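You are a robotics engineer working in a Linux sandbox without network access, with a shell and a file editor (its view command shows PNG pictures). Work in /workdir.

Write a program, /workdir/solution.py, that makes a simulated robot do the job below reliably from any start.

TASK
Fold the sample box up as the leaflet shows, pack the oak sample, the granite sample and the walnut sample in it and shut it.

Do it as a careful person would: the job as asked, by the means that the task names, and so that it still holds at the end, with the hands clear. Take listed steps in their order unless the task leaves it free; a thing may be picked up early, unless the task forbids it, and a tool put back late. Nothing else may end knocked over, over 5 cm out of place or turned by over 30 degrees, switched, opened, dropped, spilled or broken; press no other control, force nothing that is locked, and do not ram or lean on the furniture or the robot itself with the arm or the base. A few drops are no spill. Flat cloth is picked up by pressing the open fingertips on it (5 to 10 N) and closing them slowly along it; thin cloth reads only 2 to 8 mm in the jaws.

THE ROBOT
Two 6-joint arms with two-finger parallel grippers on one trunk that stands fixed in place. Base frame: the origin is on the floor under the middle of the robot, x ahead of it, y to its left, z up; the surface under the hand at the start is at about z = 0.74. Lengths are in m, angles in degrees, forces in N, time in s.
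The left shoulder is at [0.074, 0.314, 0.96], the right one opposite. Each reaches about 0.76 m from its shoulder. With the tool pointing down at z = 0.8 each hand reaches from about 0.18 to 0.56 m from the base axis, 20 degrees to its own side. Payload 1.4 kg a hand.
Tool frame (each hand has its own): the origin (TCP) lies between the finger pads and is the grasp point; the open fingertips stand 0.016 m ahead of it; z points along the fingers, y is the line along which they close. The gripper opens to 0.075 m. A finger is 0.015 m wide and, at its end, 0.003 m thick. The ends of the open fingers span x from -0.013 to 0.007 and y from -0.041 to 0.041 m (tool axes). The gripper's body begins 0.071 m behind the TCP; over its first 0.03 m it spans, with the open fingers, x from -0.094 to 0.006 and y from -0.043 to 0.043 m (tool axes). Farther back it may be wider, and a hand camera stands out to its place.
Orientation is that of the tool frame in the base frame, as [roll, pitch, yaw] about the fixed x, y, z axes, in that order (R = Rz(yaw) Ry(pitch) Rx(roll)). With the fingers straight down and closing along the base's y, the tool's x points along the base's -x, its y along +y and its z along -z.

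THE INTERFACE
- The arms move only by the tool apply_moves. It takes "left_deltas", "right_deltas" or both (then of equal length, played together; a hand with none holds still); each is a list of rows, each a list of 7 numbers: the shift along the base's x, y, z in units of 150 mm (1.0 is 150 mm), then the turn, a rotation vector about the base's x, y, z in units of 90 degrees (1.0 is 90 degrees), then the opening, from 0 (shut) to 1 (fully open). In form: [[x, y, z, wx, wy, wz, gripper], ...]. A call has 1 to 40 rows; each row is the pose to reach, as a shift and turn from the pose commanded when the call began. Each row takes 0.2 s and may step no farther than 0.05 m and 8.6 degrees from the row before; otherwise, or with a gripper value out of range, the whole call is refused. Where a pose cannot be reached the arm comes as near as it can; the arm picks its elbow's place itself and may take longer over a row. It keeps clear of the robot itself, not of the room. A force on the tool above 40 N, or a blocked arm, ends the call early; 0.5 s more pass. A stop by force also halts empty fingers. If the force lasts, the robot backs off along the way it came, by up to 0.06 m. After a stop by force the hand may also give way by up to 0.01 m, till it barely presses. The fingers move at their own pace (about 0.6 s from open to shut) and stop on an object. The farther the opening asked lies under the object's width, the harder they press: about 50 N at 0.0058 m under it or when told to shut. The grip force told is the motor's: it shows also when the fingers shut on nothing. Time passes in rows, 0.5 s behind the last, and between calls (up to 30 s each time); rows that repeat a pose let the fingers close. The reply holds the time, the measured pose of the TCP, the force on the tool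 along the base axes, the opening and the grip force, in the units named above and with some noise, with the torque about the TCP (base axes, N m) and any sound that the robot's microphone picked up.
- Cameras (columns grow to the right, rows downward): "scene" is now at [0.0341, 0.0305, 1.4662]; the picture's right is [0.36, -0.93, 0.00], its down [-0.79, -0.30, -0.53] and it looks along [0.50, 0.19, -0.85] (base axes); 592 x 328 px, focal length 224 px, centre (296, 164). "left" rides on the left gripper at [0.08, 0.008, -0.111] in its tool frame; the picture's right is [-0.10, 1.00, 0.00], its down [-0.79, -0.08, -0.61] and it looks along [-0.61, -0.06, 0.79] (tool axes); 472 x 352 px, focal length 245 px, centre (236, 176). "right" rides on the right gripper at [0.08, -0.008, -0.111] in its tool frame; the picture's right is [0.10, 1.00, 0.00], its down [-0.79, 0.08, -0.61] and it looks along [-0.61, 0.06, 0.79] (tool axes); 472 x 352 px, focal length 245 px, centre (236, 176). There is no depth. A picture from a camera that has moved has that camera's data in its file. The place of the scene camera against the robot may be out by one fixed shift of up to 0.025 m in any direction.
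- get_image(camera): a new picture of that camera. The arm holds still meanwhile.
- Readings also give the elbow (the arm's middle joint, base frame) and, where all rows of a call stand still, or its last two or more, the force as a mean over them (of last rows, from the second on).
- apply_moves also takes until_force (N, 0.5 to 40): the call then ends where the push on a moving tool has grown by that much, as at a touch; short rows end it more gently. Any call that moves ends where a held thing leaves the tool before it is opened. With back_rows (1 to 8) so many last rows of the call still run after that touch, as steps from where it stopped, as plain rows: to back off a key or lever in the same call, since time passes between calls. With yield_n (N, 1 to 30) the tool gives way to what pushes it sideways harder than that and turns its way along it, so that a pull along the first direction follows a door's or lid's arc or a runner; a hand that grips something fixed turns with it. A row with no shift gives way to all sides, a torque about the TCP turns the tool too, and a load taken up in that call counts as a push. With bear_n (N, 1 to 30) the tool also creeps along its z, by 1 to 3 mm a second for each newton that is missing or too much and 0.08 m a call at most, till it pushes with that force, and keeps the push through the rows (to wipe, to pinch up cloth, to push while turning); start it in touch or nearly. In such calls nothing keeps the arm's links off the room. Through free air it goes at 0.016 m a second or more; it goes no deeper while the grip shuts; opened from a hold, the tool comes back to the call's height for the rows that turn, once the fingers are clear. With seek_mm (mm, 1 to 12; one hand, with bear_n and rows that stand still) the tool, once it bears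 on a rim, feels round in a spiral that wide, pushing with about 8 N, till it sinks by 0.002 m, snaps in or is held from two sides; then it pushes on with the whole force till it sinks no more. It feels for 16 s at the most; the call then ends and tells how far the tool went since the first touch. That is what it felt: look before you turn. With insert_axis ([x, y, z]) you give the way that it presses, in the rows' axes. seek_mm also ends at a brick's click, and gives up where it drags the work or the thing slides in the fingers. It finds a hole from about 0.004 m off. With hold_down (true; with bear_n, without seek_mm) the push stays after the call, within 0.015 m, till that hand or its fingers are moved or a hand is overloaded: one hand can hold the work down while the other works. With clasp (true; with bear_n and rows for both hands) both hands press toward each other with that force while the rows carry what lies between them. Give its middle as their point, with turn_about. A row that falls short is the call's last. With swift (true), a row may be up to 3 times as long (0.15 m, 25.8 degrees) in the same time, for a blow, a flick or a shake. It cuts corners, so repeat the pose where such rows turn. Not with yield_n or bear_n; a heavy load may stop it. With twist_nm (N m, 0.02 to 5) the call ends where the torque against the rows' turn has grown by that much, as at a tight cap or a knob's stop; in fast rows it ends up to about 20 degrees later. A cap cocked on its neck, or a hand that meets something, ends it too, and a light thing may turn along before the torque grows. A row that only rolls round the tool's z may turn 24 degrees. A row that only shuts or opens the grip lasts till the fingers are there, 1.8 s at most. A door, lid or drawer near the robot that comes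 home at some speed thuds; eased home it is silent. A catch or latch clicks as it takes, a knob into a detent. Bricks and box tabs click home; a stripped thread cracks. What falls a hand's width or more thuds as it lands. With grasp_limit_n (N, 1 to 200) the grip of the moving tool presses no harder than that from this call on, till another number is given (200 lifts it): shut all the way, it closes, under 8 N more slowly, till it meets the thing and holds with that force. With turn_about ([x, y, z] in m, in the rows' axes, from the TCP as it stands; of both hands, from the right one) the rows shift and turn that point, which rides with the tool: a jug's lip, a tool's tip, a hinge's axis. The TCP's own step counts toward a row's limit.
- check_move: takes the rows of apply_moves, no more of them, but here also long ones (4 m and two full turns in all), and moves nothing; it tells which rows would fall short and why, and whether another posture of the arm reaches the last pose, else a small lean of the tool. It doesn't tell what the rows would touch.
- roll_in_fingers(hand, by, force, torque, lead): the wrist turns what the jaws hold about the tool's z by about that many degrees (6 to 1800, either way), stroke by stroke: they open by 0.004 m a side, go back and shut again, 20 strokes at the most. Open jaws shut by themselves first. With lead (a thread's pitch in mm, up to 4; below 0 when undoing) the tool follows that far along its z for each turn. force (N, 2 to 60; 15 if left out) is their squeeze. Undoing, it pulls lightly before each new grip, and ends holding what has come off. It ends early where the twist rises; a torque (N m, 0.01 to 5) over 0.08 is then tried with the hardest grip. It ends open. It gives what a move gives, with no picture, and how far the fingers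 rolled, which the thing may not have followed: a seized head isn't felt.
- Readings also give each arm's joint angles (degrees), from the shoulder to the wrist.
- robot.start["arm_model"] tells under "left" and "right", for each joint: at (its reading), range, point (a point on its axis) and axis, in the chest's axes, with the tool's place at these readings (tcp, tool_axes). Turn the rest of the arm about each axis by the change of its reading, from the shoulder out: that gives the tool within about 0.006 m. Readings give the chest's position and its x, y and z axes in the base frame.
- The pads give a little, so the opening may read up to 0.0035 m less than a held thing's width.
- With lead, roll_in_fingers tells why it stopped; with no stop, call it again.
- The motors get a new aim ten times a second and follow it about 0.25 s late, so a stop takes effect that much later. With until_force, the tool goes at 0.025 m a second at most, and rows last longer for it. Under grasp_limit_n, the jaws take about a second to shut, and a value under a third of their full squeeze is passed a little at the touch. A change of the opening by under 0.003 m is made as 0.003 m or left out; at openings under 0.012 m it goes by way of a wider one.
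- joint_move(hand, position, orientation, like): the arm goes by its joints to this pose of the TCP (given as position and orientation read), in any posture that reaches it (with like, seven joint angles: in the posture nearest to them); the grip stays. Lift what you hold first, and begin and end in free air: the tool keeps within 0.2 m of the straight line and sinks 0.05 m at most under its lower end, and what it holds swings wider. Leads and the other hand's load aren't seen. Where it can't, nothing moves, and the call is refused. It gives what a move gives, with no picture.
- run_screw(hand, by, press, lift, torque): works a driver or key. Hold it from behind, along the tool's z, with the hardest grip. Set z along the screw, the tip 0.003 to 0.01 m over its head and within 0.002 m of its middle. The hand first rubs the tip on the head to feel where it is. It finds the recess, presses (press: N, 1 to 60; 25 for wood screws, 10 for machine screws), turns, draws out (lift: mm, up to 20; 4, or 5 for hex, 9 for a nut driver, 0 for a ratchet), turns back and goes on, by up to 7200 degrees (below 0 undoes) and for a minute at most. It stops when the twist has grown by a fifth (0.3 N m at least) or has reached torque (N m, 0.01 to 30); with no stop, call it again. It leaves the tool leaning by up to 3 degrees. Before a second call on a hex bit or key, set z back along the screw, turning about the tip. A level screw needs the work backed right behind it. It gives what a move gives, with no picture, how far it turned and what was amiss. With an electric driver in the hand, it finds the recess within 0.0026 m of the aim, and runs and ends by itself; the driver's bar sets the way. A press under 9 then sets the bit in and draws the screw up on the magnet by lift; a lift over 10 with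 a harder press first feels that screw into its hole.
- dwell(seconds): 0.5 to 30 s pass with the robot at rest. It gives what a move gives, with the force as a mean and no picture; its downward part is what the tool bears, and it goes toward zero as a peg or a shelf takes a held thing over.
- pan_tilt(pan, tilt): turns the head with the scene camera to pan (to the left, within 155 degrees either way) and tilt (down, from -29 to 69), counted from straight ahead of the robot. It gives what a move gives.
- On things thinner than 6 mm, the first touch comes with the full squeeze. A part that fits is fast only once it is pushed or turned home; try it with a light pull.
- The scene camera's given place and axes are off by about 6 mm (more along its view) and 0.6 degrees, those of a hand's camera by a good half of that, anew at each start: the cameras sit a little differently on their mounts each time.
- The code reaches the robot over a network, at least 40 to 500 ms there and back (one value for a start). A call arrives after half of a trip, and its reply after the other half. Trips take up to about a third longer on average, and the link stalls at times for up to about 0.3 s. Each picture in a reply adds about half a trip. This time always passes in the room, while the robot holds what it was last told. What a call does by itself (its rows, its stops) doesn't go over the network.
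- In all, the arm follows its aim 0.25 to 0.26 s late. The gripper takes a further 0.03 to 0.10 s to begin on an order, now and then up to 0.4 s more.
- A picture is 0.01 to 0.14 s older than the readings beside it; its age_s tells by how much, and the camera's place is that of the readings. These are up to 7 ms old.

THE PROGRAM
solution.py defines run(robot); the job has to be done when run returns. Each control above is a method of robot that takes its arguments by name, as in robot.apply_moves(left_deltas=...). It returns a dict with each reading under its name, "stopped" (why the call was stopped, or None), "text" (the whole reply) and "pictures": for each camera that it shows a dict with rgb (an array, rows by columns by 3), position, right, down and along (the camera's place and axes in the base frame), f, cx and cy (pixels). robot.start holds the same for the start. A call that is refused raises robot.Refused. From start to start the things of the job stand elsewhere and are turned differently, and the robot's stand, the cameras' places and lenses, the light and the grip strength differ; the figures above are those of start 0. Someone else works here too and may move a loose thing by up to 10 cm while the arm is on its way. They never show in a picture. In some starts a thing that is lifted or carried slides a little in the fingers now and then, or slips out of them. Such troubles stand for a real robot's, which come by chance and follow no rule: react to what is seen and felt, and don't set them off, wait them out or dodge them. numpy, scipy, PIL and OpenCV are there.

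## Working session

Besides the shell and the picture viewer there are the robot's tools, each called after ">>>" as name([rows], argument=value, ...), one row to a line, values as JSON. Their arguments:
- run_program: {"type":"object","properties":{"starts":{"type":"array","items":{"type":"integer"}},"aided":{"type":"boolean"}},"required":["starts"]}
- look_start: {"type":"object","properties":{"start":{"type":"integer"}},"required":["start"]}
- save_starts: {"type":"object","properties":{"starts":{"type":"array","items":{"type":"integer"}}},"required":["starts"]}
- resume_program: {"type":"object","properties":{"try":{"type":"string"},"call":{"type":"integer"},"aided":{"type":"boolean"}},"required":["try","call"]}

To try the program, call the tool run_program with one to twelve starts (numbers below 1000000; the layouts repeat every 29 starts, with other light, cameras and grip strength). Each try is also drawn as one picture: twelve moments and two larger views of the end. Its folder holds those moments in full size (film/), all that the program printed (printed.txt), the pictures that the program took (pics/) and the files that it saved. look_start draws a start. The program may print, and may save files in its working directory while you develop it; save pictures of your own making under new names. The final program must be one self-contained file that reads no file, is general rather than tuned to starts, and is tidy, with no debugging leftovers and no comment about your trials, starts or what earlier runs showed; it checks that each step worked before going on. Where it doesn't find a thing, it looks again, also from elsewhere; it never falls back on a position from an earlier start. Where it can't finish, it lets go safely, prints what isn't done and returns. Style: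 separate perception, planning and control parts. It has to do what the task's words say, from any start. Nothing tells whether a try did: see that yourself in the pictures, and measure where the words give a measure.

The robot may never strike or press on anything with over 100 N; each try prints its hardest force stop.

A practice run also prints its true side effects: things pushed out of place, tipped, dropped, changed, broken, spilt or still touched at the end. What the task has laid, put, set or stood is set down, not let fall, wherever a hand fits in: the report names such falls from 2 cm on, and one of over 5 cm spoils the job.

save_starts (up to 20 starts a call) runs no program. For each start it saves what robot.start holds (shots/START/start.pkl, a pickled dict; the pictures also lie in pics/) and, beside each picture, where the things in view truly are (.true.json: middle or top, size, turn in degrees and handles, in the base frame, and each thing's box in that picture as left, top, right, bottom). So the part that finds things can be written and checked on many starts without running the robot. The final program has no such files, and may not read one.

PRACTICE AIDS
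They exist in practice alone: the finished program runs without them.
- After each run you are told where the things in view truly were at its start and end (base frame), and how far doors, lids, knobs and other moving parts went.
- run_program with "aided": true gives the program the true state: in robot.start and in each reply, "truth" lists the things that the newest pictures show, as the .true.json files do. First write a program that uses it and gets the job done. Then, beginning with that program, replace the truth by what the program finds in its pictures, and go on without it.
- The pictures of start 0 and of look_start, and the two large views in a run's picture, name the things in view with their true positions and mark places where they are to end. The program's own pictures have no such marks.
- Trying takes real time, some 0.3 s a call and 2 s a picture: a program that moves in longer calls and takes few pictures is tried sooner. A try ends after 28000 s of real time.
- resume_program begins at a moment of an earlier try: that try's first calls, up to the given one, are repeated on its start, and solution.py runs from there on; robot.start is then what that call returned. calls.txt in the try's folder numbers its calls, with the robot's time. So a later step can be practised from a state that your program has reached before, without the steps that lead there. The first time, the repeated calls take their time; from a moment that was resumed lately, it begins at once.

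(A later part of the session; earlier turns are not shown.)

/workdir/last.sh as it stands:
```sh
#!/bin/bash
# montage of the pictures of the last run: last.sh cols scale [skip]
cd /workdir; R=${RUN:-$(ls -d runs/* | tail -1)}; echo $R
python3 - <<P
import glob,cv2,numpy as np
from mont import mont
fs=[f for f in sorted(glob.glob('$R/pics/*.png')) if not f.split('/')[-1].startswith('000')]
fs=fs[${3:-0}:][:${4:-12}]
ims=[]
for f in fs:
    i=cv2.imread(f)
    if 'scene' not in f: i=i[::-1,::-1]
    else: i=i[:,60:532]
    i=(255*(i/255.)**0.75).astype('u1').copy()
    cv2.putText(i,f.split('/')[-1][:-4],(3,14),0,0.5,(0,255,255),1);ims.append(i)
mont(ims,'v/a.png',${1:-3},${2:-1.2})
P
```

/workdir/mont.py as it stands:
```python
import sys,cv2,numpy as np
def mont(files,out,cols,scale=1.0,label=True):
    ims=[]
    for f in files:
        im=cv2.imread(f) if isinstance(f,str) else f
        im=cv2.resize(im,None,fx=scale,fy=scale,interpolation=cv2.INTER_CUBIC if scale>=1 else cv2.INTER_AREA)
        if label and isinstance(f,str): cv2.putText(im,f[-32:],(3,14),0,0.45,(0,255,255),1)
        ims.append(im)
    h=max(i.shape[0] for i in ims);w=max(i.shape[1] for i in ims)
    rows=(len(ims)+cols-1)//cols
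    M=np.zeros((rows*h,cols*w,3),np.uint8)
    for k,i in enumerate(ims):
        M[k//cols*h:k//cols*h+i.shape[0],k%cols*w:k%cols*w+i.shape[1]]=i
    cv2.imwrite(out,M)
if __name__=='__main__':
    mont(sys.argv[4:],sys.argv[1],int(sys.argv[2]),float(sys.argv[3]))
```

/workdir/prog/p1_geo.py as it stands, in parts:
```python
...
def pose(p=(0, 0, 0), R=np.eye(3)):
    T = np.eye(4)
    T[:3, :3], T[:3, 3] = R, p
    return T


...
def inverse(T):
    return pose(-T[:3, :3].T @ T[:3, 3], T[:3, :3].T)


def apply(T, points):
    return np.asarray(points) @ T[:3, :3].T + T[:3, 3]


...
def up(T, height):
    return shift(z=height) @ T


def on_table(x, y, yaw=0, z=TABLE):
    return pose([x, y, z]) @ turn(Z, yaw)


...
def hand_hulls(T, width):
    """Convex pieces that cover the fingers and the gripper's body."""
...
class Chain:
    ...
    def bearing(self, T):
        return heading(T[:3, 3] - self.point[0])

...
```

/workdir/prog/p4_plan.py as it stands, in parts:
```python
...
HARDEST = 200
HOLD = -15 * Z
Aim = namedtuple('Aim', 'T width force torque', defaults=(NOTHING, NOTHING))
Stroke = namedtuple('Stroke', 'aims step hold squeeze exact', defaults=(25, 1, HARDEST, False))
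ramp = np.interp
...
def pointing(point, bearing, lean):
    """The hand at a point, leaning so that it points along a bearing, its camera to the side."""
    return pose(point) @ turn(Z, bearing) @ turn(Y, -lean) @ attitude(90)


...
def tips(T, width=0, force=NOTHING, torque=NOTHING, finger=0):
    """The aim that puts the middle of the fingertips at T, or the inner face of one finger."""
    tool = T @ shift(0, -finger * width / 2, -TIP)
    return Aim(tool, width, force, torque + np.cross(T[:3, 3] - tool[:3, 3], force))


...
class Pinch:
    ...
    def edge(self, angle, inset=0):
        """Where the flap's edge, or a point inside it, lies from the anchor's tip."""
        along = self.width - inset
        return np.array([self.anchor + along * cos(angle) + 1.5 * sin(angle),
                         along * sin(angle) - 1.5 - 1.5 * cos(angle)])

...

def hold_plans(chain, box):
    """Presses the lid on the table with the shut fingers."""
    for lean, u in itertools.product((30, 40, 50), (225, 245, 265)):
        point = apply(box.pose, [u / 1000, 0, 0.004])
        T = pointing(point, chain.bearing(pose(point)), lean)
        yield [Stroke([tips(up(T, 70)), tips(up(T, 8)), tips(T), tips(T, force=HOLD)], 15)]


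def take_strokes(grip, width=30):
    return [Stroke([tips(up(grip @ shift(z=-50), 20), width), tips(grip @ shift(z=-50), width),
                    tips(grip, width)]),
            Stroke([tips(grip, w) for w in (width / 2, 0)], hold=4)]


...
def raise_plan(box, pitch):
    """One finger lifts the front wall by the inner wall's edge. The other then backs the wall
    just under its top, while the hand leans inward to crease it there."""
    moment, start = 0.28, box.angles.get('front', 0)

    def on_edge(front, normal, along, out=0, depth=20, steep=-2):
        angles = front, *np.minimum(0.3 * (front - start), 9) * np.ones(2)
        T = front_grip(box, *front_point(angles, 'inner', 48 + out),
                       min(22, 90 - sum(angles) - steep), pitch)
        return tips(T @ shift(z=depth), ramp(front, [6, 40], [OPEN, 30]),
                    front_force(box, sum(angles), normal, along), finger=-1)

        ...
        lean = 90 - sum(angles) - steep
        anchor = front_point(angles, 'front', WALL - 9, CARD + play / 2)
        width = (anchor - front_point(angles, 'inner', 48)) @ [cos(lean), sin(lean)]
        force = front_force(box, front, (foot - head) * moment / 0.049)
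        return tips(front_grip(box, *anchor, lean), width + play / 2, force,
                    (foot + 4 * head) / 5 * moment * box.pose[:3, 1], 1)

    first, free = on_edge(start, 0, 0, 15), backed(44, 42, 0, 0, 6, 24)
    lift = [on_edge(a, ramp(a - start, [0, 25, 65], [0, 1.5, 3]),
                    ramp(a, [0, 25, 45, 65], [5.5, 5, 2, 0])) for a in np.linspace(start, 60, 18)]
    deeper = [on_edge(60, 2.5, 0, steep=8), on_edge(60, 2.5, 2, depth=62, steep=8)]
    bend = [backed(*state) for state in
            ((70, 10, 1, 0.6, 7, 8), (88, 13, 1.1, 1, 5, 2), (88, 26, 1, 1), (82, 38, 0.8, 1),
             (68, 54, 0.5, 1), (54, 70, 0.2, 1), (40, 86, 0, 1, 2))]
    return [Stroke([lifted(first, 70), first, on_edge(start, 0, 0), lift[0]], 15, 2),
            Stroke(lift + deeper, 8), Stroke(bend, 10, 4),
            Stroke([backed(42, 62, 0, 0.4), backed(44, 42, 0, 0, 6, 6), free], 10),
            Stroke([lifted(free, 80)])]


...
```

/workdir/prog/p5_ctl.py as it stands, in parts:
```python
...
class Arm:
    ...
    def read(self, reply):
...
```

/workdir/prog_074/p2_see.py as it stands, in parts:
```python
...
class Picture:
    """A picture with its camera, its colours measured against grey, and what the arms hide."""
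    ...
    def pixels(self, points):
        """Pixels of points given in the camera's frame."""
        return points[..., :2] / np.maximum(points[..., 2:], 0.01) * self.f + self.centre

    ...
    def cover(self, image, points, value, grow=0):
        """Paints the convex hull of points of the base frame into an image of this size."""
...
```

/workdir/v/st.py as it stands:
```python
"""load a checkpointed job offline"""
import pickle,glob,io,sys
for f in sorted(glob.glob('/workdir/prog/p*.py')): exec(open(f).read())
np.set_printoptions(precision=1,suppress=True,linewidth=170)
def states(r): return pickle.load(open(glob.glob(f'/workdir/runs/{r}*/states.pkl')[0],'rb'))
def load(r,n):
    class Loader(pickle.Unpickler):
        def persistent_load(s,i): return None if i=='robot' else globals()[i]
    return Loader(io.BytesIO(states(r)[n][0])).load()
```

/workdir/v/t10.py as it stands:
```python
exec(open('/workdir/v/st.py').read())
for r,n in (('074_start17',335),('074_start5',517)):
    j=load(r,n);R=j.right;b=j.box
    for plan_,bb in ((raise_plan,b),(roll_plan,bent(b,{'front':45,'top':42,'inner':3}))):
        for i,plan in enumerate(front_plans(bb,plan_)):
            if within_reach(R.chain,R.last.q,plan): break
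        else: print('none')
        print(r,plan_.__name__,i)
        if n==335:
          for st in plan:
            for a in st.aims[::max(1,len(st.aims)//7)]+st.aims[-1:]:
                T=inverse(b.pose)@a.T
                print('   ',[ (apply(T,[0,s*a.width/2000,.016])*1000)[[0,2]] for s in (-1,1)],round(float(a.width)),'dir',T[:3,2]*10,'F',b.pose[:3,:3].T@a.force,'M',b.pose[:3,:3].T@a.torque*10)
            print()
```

```bash
cd /workdir; cat > v/ed.py <<'P'
def sub(f,a,b,n=1):
    s=open(f).read();assert s.count(a)>=1,(f,a);open(f,'w').write(s.replace(a,b) if n==0 else s.replace(a,b,n))
def between(f,a,b,new):
    s=open(f).read();i=s.index(a);k=s.index(b,i);open(f,'w').write(s[:i]+new+s[k:])
g,se,sa,pl,c,j=['/workdir/prog/'+n for n in ('p1_geo.py','p2_see.py','p3_samples.py','p4_plan.py','p5_ctl.py','p6_job.py')]
P
python3 - <<'P'
exec(open('/workdir/v/ed.py').read())
between(pl,"def hold_plans","def take_strokes",'''def hold_plans(chain, box):
    """Presses the lid on the table with the shut fingers, leaning out of the other hand's way."""
    point = apply(box.pose, [0.258, 0, 0.004])
    for lean, aside in ((40, 20), (40, 10), (44, 10), (44, 0)):
        T = pointing(point, chain.bearing(pose(point)) - aside, lean)
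        yield [Stroke([tips(up(T, 70)), tips(up(T, 8)), tips(T), tips(T, force=-18 * Z)], 15)]


''')
sub(pl,"HOLD = -15 * Z\n","")
between(pl,"    lift = [on_edge(a, ramp","    bend = [backed",'''    lift = [on_edge(a, ramp(a - start, [0, 25, 65], [0, 1.5, 2.7]),
                    ramp(a, [0, 25, 45, 65], [5.5, 5, 2.5, 2]), 0, ramp(a, [45, 84], [20, 30]))
            for a in np.linspace(start, 84, 22)]
    deeper = [on_edge(70, 1.5, 1, 0, 32, 3), on_edge(58, 0.5, 0.5, 0, 34, 8),
              on_edge(58, 0.5, 1, 0, 61, 8)]
''')
sub(pl,'''    """One finger lifts the front wall by the inner wall's edge. The other then backs the wall
    just under its top, while the hand leans inward to crease it there."""''','''    """One finger lifts the front wall by the inner wall's edge, and overbends it so that it goes
    slack. The other then backs it just under its top, while the hand leans to crease it there."""''')
P
grep -n HOLD prog/*.py; python3 v/t10.py | head -22; python3 v/t9.py; RUN=runs/079_start17 ./last.sh 3 1.3 $(( $(ls runs/079_start17/pics/*.png | grep -v 000_ | wc -l) - 6 )) 6
```

```text
074_start17 raise_plan 0
    [array([-188.5,   52.8]), array([-118.9,   80.9])] 75 dir [ 3.5 -3.7 -8.6] F [0. 0. 0.] M [0. 0. 0.]
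    [array([-188.5,  -17.2]), array([-118.9,   10.9])] 75 dir [ 3.5 -3.7 -8.6] F [0. 0. 0.] M [0. 0. 0.]
    [array([-173.5,  -17.2]), array([-103.9,   10.9])] 75 dir [ 3.5 -3.7 -8.6] F [0. 0. 0.] M [0. 0. 0.]
    [array([-173.5,  -17.2]), array([-103.9,   10.9])] 75 dir [ 3.5 -3.7 -8.6] F [ 5.5 -0.  -0. ] M [ 0.  -1.5  0.3]
    [array([-173.5,  -17.2]), array([-103.9,   10.9])] 75 dir [ 3.5 -3.7 -8.6] F [ 5.5 -0.  -0. ] M [ 0.  -1.5  0.3]

    [array([-173.5,  -17.2]), array([-103.9,   10.9])] 75 dir [ 3.5 -3.7 -8.6] F [ 5.5 -0.  -0. ] M [ 0.  -1.5  0.3]
    [array([-170. ,   10.7]), array([-107.8,   35.8])] 67 dir [ 3.5 -3.7 -8.6] F [ 5.2 -0.  -1. ] M [ 0.1 -1.6  0.3]
    [array([-158.8,   36.4]), array([-111.3,   55.6])] 51 dir [ 3.5 -3.7 -8.6] F [ 4.8  0.  -2. ] M [ 0.1 -1.5  0.3]
    [array([-143.5,   55.9]), array([-110.8,   69.1])] 35 dir [ 3.5 -3.7 -8.6] F [ 3.6  0.  -1.9] M [ 0.1 -0.9  0.2]
    [array([-126.7,   69.1]), array([-98.9,  80.3])] 30 dir [ 3.5 -3.7 -8.6] F [ 3.   0.  -1.3] M [ 0.1 -0.7  0.2]
    [array([-109.4,   75. ]), array([-80.3,  82.2])] 30 dir [ 2.3 -3.1 -9.2] F [ 2.9 -0.  -1.5] M [ 0.1 -0.7  0.1]
    [array([-93.3,  76.4]), array([-63.3,  77.4])] 30 dir [ 0.3 -1.6 -9.9] F [ 2.7 -0.  -2. ] M [ 0.1 -0.7  0.1]
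    [array([-77.9,  75. ]), array([-48.4,  69.8])] 30 dir [-1.7 -1.  -9.8] F [ 2.2  0.  -2.5] M [ 0.  -0.7  0. ]
    [array([-112. ,   36.3]), array([-82.2,  39.5])] 30 dir [ 1.  -2.1 -9.7] F [ 0.7 -0.  -0.8] M [ 0.  -0.2  0. ]
    [array([-112. ,   36.3]), array([-82.2,  39.5])] 30 dir [ 1.  -2.1 -9.7] F [ 0.7 -0.  -0.8] M [ 0.  -0.2  0. ]

    [array([-106.6,   42.3]), array([-85.,  41.])] 22 dir [-0.6 -1.3 -9.9] F [2.1 0.  0.8] M [-0.   1.5  0. ]
    [array([-88.9,  48.4]), array([-75.4,  41.6])] 15 dir [-4.5 -0.5 -8.9] F [0.6 0.  0. ] M [-0.   2.8  0. ]
    [array([-86.4,  49.3]), array([-76.4,  41.5])] 13 dir [-6.2 -0.3 -7.9] F [0. 0. 0.] M [-0.   2.8  0. ]
    [array([-90.5,  50.9]), array([-80.6,  41.3])] 14 dir [-6.9 -0.3 -7.2] F [-1.1  0.  -0.2] M [ 0.   2.9 -0. ]
-0.134   0  0 |   0  0  0 |   0  0  0  0  0 |   0 |   0  3  0  0 |   0  0  0  0  0 18 |   0  0  0  0 |   0  0  0  0 |   0  0  0 |   0  0 |
-0.083   0  0 |   0  0  0 |   0  0  0  0  0 |   0 |   0  3  0  0 |   0  0  0  0  0  8 |   0  0  0  0 |   0  0  0  0 |   0  0  0 |   0  0 |
-0.034   0  0 |   0  0  0 |   0  0  0  0  0 |   0 |   0  1  0  0 |   0  0  0  0  0  8 |   0  0  0  0 |   0  0  0  0 |   0  0  0 |   0  0 |
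0.016   0  0 |   0  0  0 |   0  0  0  0  0 |   0 |   0  0  0  0 |   0  0  0  0  0  6 |   0  0  0  0 |   0  0  0  0 |   0  0  0 |   0  0 |
0.066   0  0 |   0  0  0 |   0  0  0  0  0 |   0 |   0  0  0  1 |   0  0  0  0  0 13 |   0  0  2  0 |   2  1  0  0 |   0  0  0 |   0  0 |
runs/079_start17
```

View /workdir/v/a.png

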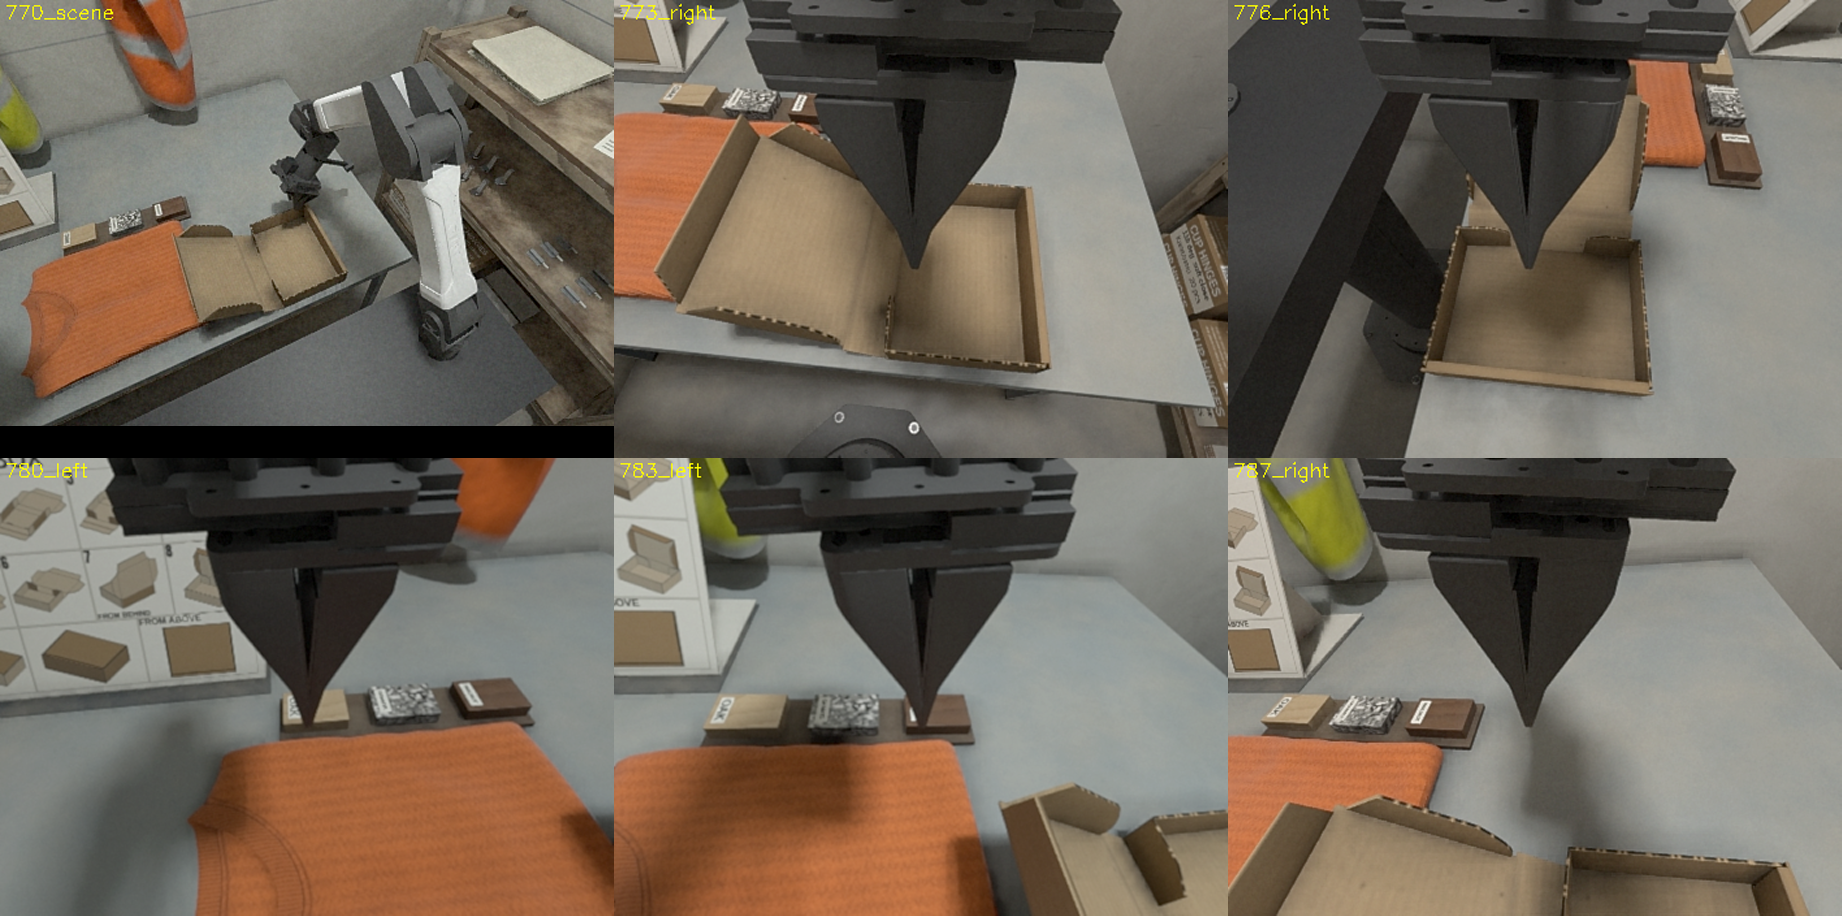

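```bash
cd /workdir; ls shots/0 shots/0/pics; python3 - <<'P'
import json,glob
t=json.load(open(glob.glob('/workdir/shots/0/pics/*scene*.true.json')[0]))
t=t if isinstance(t,list) else t.get('things',t)
for x in t:
    if x['name'].endswith('sample') or 'board' in x['name']: print(x)
P
for r in runs/06*; do echo $r $(ls $r/pics | grep -c png) $(grep -c -i "granite\|oak" $r/printed.txt) $(ls $r | tr '\n' ' '); done
```

```text
shots/0:
pics
start.pkl

shots/0/pics:
000_left.json
000_left.png
000_left.true.json
000_right.json
000_right.png
000_right.true.json
000_scene.json
000_scene.png
000_scene.true.json
{'name': 'oak sample', 'centre': [0.595, 0.387, 0.76], 'size': [0.05, 0.075, 0.019], 'yaw': 175.0, 'tilt': 1, 'foot_top_z': [0.75, 0.77], 'box': [253, 112, 274, 129]}
{'name': 'granite sample', 'centre': [0.586, 0.281, 0.76], 'size': [0.05, 0.075, 0.019], 'yaw': 175.0, 'tilt': 1, 'foot_top_z': [0.749, 0.77], 'box': [275, 120, 297, 138]}
{'name': 'walnut sample', 'centre': [0.577, 0.175, 0.759], 'size': [0.05, 0.075, 0.019], 'yaw': 175.0, 'tilt': 1, 'foot_top_z': [0.749, 0.769], 'box': [299, 129, 321, 147]}
runs/060_start2 6 0 calls.txt film film.pkl film.png pics printed.txt solution.py states.pkl
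runs/061_start2 25 2 calls.txt film film.pkl film.png pics printed.txt solution.py states.pkl
runs/062_start2 10 0 calls.txt film film.pkl film.png pics printed.txt solution.py states.pkl
runs/063_start2 20 0 calls.txt film film.pkl film.png pics printed.txt solution.py states.pkl
runs/064_start2 40 2 calls.txt film film.pkl film.png pics printed.txt solution.py states.pkl
runs/065_start2 6 0 calls.txt film film.pkl film.png pics printed.txt solution.py states.pkl
runs/066_start0 133 0 calls.txt film film.pkl film.png log.txt pics printed.txt solution.py states.pkl
runs/066_start17 100 0 calls.txt film film.pkl film.png log.txt pics printed.txt solution.py states.pkl
runs/066_start2 100 0 calls.txt film film.pkl film.png log.txt pics printed.txt solution.py states.pkl
runs/066_start5 127 0 calls.txt film film.pkl film.png log.txt pics printed.txt solution.py states.pkl
runs/067_start17 25 0 calls.txt film film.pkl film.png log.txt pics printed.txt solution.py states.pkl
runs/067_start2 60 0 calls.txt film film.pkl film.png log.txt pics printed.txt solution.py states.pkl
runs/068_start2 3 0 calls.txt checks.pkl film film.pkl film.png log.txt pics printed.txt solution.py states.pkl
runs/069_start17 66 0 calls.txt film film.pkl film.png log.txt pics printed.txt solution.py states.pkl
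runs/069_start2 33 0 calls.txt film film.pkl film.png log.txt pics printed.txt solution.py states.pkl
```

```bash
cd /workdir; cat > v/sdata.py <<'P'
exec(open('/workdir/v/st.py').read())
def true_pose(t,gauge=np.zeros(2)): return on_table(*(np.array(t['centre'][:2])+gauge),t['yaw'],t['foot_top_z'][0])
def film(r):
    for f in pickle.load(open(glob.glob(f'/workdir/runs/{r}*/film.pkl')[0],'rb')):
        ts={t['name'].split()[0]:t for t in f['truth'] or [] if t['name'].endswith(' sample')}
        if ts and f['cam']!='scene':
            p=Picture(f['raw'],f.get('grey'));p.T=f['T'];p.rgb=f['raw']['rgb'];p.n=f['n'];p.cam=f['cam']
            for T,w,jj in f['hands']:
                for h in hand_hulls(T,w*1000): p.cover(p.free,h,0,3)
            yield p,ts,f
P
python3 - <<'P'
exec(open('/workdir/v/sdata.py').read())
from mont import mont
f=pickle.load(open('runs/064_start2/film.pkl','rb'));print(f[0].keys(),[ (x['n'],x['cam']) for x in f])
f=pickle.load(open('runs/061_start2/film.pkl','rb'));print([ (x['n'],x['cam']) for x in f])
P
RUN=runs/061_start2 ./last.sh 4 0.98 0 16
```

```text
dict_keys(['n', 'cam', 'raw', 'T', 'B', 'truth', 'hands']) [(313, 'scene'), (317, 'left'), (319, 'left'), (321, 'left'), (323, 'left'), (328, 'left'), (331, 'left'), (334, 'left'), (336, 'scene'), (340, 'left'), (342, 'left'), (344, 'left'), (346, 'left'), (352, 'left'), (355, 'left'), (358, 'left'), (360, 'scene'), (365, 'right'), (367, 'right'), (369, 'right'), (371, 'right'), (376, 'right'), (379, 'right'), (382, 'right'), (384, 'scene'), (390, 'scene'), (392, 'scene'), (393, 'right'), (395, 'scene'), (397, 'scene'), (399, 'scene'), (400, 'right'), (402, 'scene'), (403, 'right'), (405, 'scene'), (406, 'right'), (408, 'scene'), (410, 'scene'), (413, 'scene')]
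[(328, 'left'), (330, 'left'), (332, 'left'), (334, 'left'), (339, 'left'), (342, 'left'), (345, 'left'), (347, 'scene'), (351, 'left'), (353, 'left'), (355, 'left'), (357, 'left'), (362, 'left'), (365, 'left'), (368, 'left'), (370, 'scene'), (374, 'right'), (376, 'right'), (378, 'right'), (380, 'right'), (385, 'right'), (388, 'right'), (391, 'right'), (393, 'scene')]
runs/061_start2
```

View /workdir/v/a.png

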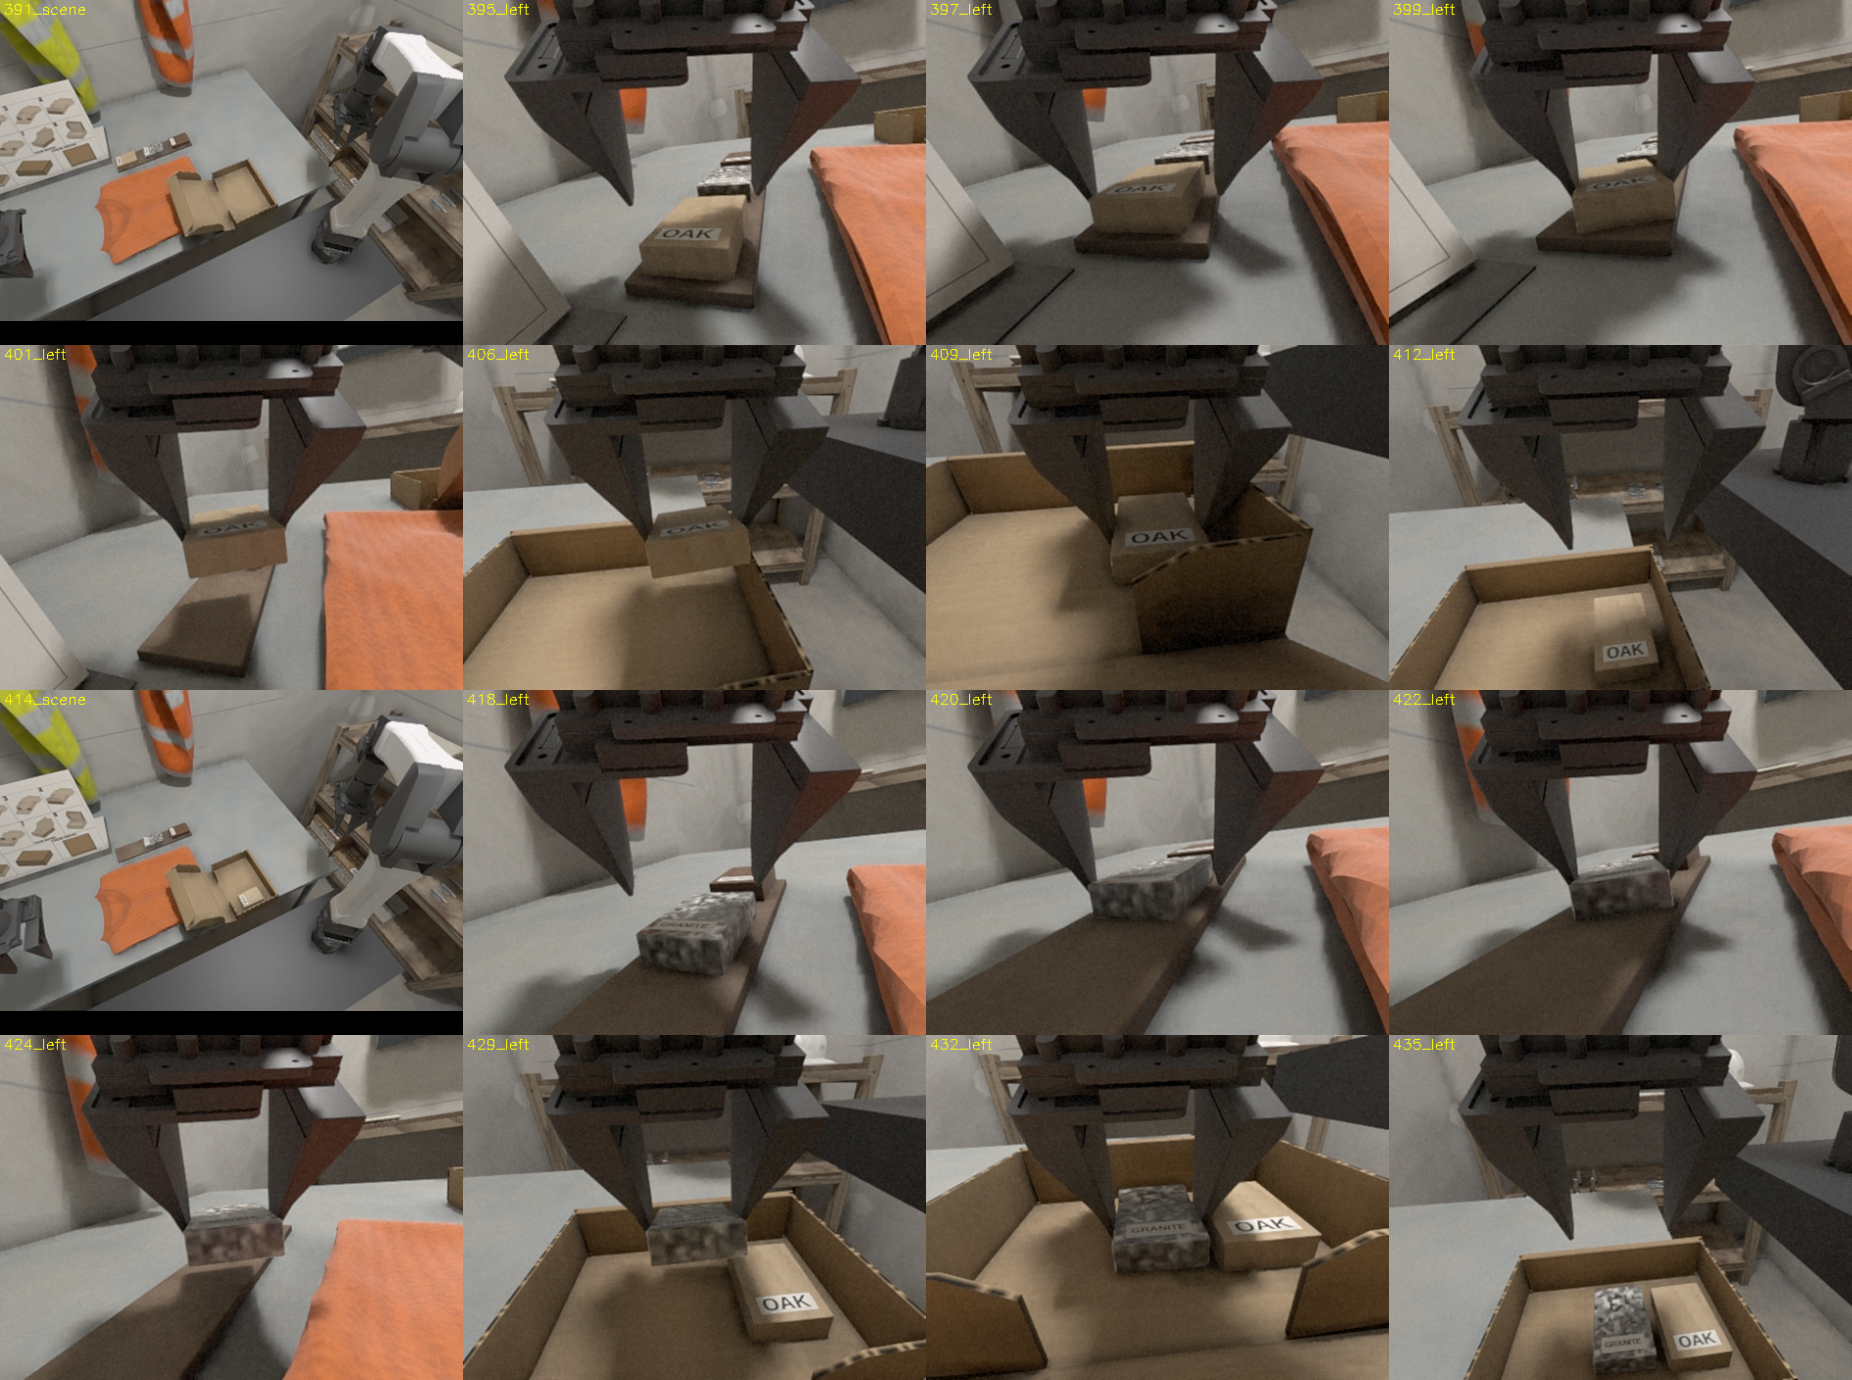

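```bash
cd /workdir; cat > v/s1.py <<'P'
exec(open('/workdir/v/sdata.py').read())
np.set_printoptions(precision=2)
def shots(cams=('scene','left','right')):
    import json
    for k in range(29):
        s=pickle.load(open(f'/workdir/shots/{k}/start.pkl','rb'))
        for cam in cams:
            t=json.load(open(f'/workdir/shots/{k}/pics/000_{cam}.true.json'));t=t if isinstance(t,list) else t.get('things',t)
            ts={x['name'].split()[0]:x for x in t if x['name'].endswith(' sample')}
            if ts: p=Picture(s['pictures'][cam]);p.rgb=s['pictures'][cam]['rgb'];p.n=k;p.cam=cam;yield p,ts,None
def stats(p,T,xs,ys,z):
    P=np.array([(x,y,z) for x in xs for y in ys])/1000;px=p.pixels(apply(inverse(p.T)@T,P))
    if (np.abs(px-p.centre)>p.centre).any() or read(p.free,px).min()<1: return None
    rough=np.sqrt(cv2.GaussianBlur((p.light-cv2.GaussianBlur(p.light,(0,0),2))**2,(0,0),2))
    return np.array([np.median(read(i,px)) for i in (p.light,p.red,p.warm,rough)])
if __name__=='__main__':
  for r in ('061','064','079','074_start5','074_start17'):
    for p,ts,f in list(film(r))[::(1 if r<'07' else 4)]:
        o=f'{r} {p.n} {p.cam[0]} ref {np.median(p.light[p.free>0]):.2f} '
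        for k,t in ts.items():
            T=true_pose(t,f.get('gauge',np.zeros(2)))
            if t['centre'][2]>.765 or np.linalg.norm(T[:3,3]-p.T[:3,3])>.6: continue
            s=stats(p,T,range(-14,15,4),range(-25,5,4),19);b=stats(p,T,range(-15,16,5),(-50,-47),0)
            if s is not None: o+=f'{k[0]} {s} '+(f'b {b[:3]} ' if b is not None and k=='granite' else '')
        if '[' in o: print(o)
P
python3 v/s1.py | cut -c1-190 | head -70
```

```text
061 328 l ref 4.77 o [4.27 0.17 0.41 0.05] 
061 330 l ref 4.43 o [4.06 0.15 0.36 0.07] g [5.14 0.02 0.03 0.17] b [3.95 0.18 0.38] 
061 334 l ref 4.76 g [4.06 0.33 0.65 0.02] b [4.48 0.16 0.3 ] 
061 345 l ref 4.08 o [4.16 0.18 0.45 0.03] 
061 351 l ref 4.76 g [4.37 0.04 0.09 0.07] b [3.51 0.2  0.43] 
061 353 l ref 4.51 g [4.41 0.04 0.08 0.08] b [3.46 0.2  0.44] 
061 355 l ref 4.45 g [4.32 0.05 0.09 0.1 ] b [3.4  0.22 0.46] 
061 362 l ref 3.92 o [4.94 0.13 0.33 0.01] 
061 368 l ref 4.34 o [4.91 0.15 0.36 0.02] g [4.17 0.04 0.11 0.1 ] 
061 374 r ref 4.62 w [3.75 0.18 0.35 0.02] 
061 376 r ref 4.43 w [3.95 0.12 0.23 0.04] 
061 378 r ref 4.51 w [3.96 0.1  0.19 0.1 ] 
061 385 r ref 4.28 o [4.56 0.16 0.38 0.01] g [4.55 0.01 0.01 0.1 ] b [4.68 0.01 0.02] 
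061 388 r ref 3.95 g [4.06 0.17 0.42 0.03] b [3.93 0.17 0.43] w [3.54 0.21 0.46 0.07] 
061 391 r ref 4.58 o [4.79 0.15 0.37 0.02] w [3.52 0.28 0.51 0.02] 
064 317 l ref 4.74 o [4.22 0.17 0.41 0.05] g [5.17 0.02 0.03 0.09] b [4.4  0.18 0.41] 
064 319 l ref 4.45 o [4.11 0.15 0.32 0.07] g [5.16 0.02 0.03 0.18] b [4.01 0.18 0.36] 
064 323 l ref 4.81 g [4.11 0.32 0.64 0.02] b [4.54 0.16 0.31] 
064 334 l ref 4.12 o [4.27 0.16 0.4  0.03] 
064 340 l ref 4.71 g [4.42 0.04 0.09 0.07] b [3.53 0.2  0.44] 
064 342 l ref 4.50 g [4.41 0.04 0.08 0.08] b [3.43 0.2  0.45] 
064 344 l ref 4.50 g [4.46 0.04 0.09 0.11] b [3.53 0.21 0.42] 
064 352 l ref 3.96 o [4.97 0.13 0.34 0.02] 
064 355 l ref 3.93 g [ 4.01 -0.03 -0.07  0.09] b [3.27 0.2  0.5 ] 
064 358 l ref 4.41 o [4.98 0.15 0.36 0.02] g [4.8  0.02 0.04 0.1 ] b [3.6  0.25 0.63] 
064 365 r ref 4.58 w [3.68 0.18 0.38 0.02] 
064 367 r ref 4.40 w [3.88 0.12 0.25 0.06] 
064 369 r ref 4.57 w [3.95 0.1  0.2  0.06] 
064 376 r ref 4.41 o [4.59 0.16 0.38 0.02] g [4.52 0.01 0.02 0.09] b [5.13 0.01 0.01] 
064 379 r ref 3.98 g [4.01 0.15 0.39 0.02] b [3.98 0.14 0.39] w [3.57 0.19 0.39 0.06] 
064 382 r ref 4.57 o [4.72 0.16 0.37 0.01] w [3.51 0.29 0.52 0.02] 
064 393 r ref 4.58 o [4.34 0.23 0.54 0.01] g [4.49 0.23 0.54 0.01] b [4.51 0.23 0.54] 
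064 400 r ref 4.57 o [3.8  0.23 0.61 0.01] g [3.91 0.23 0.59 0.01] b [3.87 0.23 0.57] 
064 403 r ref 4.74 o [4.46 0.23 0.54 0.01] g [4.57 0.23 0.54 0.01] b [4.71 0.23 0.54] 
064 406 r ref 4.67 o [4.75 0.22 0.52 0.01] g [4.75 0.22 0.52 0.01] b [4.72 0.22 0.52] 
079 488 r ref 4.49 w [4.74 0.11 0.18 0.21] 
079 556 r ref 4.67 g [4.85 0.02 0.02 0.12] b [4.16 0.12 0.2 ] 
079 575 r ref 4.54 g [4.95 0.02 0.02 0.12] b [5.13 0.02 0.01] w [4.26 0.27 0.47 0.17] 
079 617 r ref 4.69 g [4.82 0.02 0.02 0.12] b [4.38 0.04 0.05] 
079 635 r ref 4.52 g [4.94 0.02 0.01 0.13] b [5.13 0.02 0.01] w [4.25 0.28 0.49 0.16] 
079 678 r ref 4.68 g [4.82 0.02 0.02 0.12] b [4.15 0.05 0.08] 
079 696 r ref 4.59 g [4.81 0.02 0.01 0.12] b [4.96 0.02 0.02] w [4.2  0.31 0.55 0.15] 
079 739 l ref 4.66 o [4.86 0.17 0.42 0.04] g [4.48 0.04 0.08 0.11] b [3.31 0.19 0.44] 
074_start5 6 r ref 4.64 g [4.71 0.01 0.01 0.05] b [4.81 0.16 0.39] 
074_start5 42 r ref 4.66 w [4.36 0.23 0.4  0.18] 
074_start5 106 r ref 4.58 g [4.8  0.02 0.02 0.1 ] b [5.07 0.02 0.01] w [4.12 0.32 0.57 0.12] 
074_start5 563 r ref 4.53 w [4.2  0.27 0.48 0.16] 
074_start17 6 r ref 4.77 g [3.79 0.07 0.11 0.18] b [3.59 0.12 0.16] 
074_start17 42 r ref 4.67 w [4.23 0.3  0.52 0.06] 
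```

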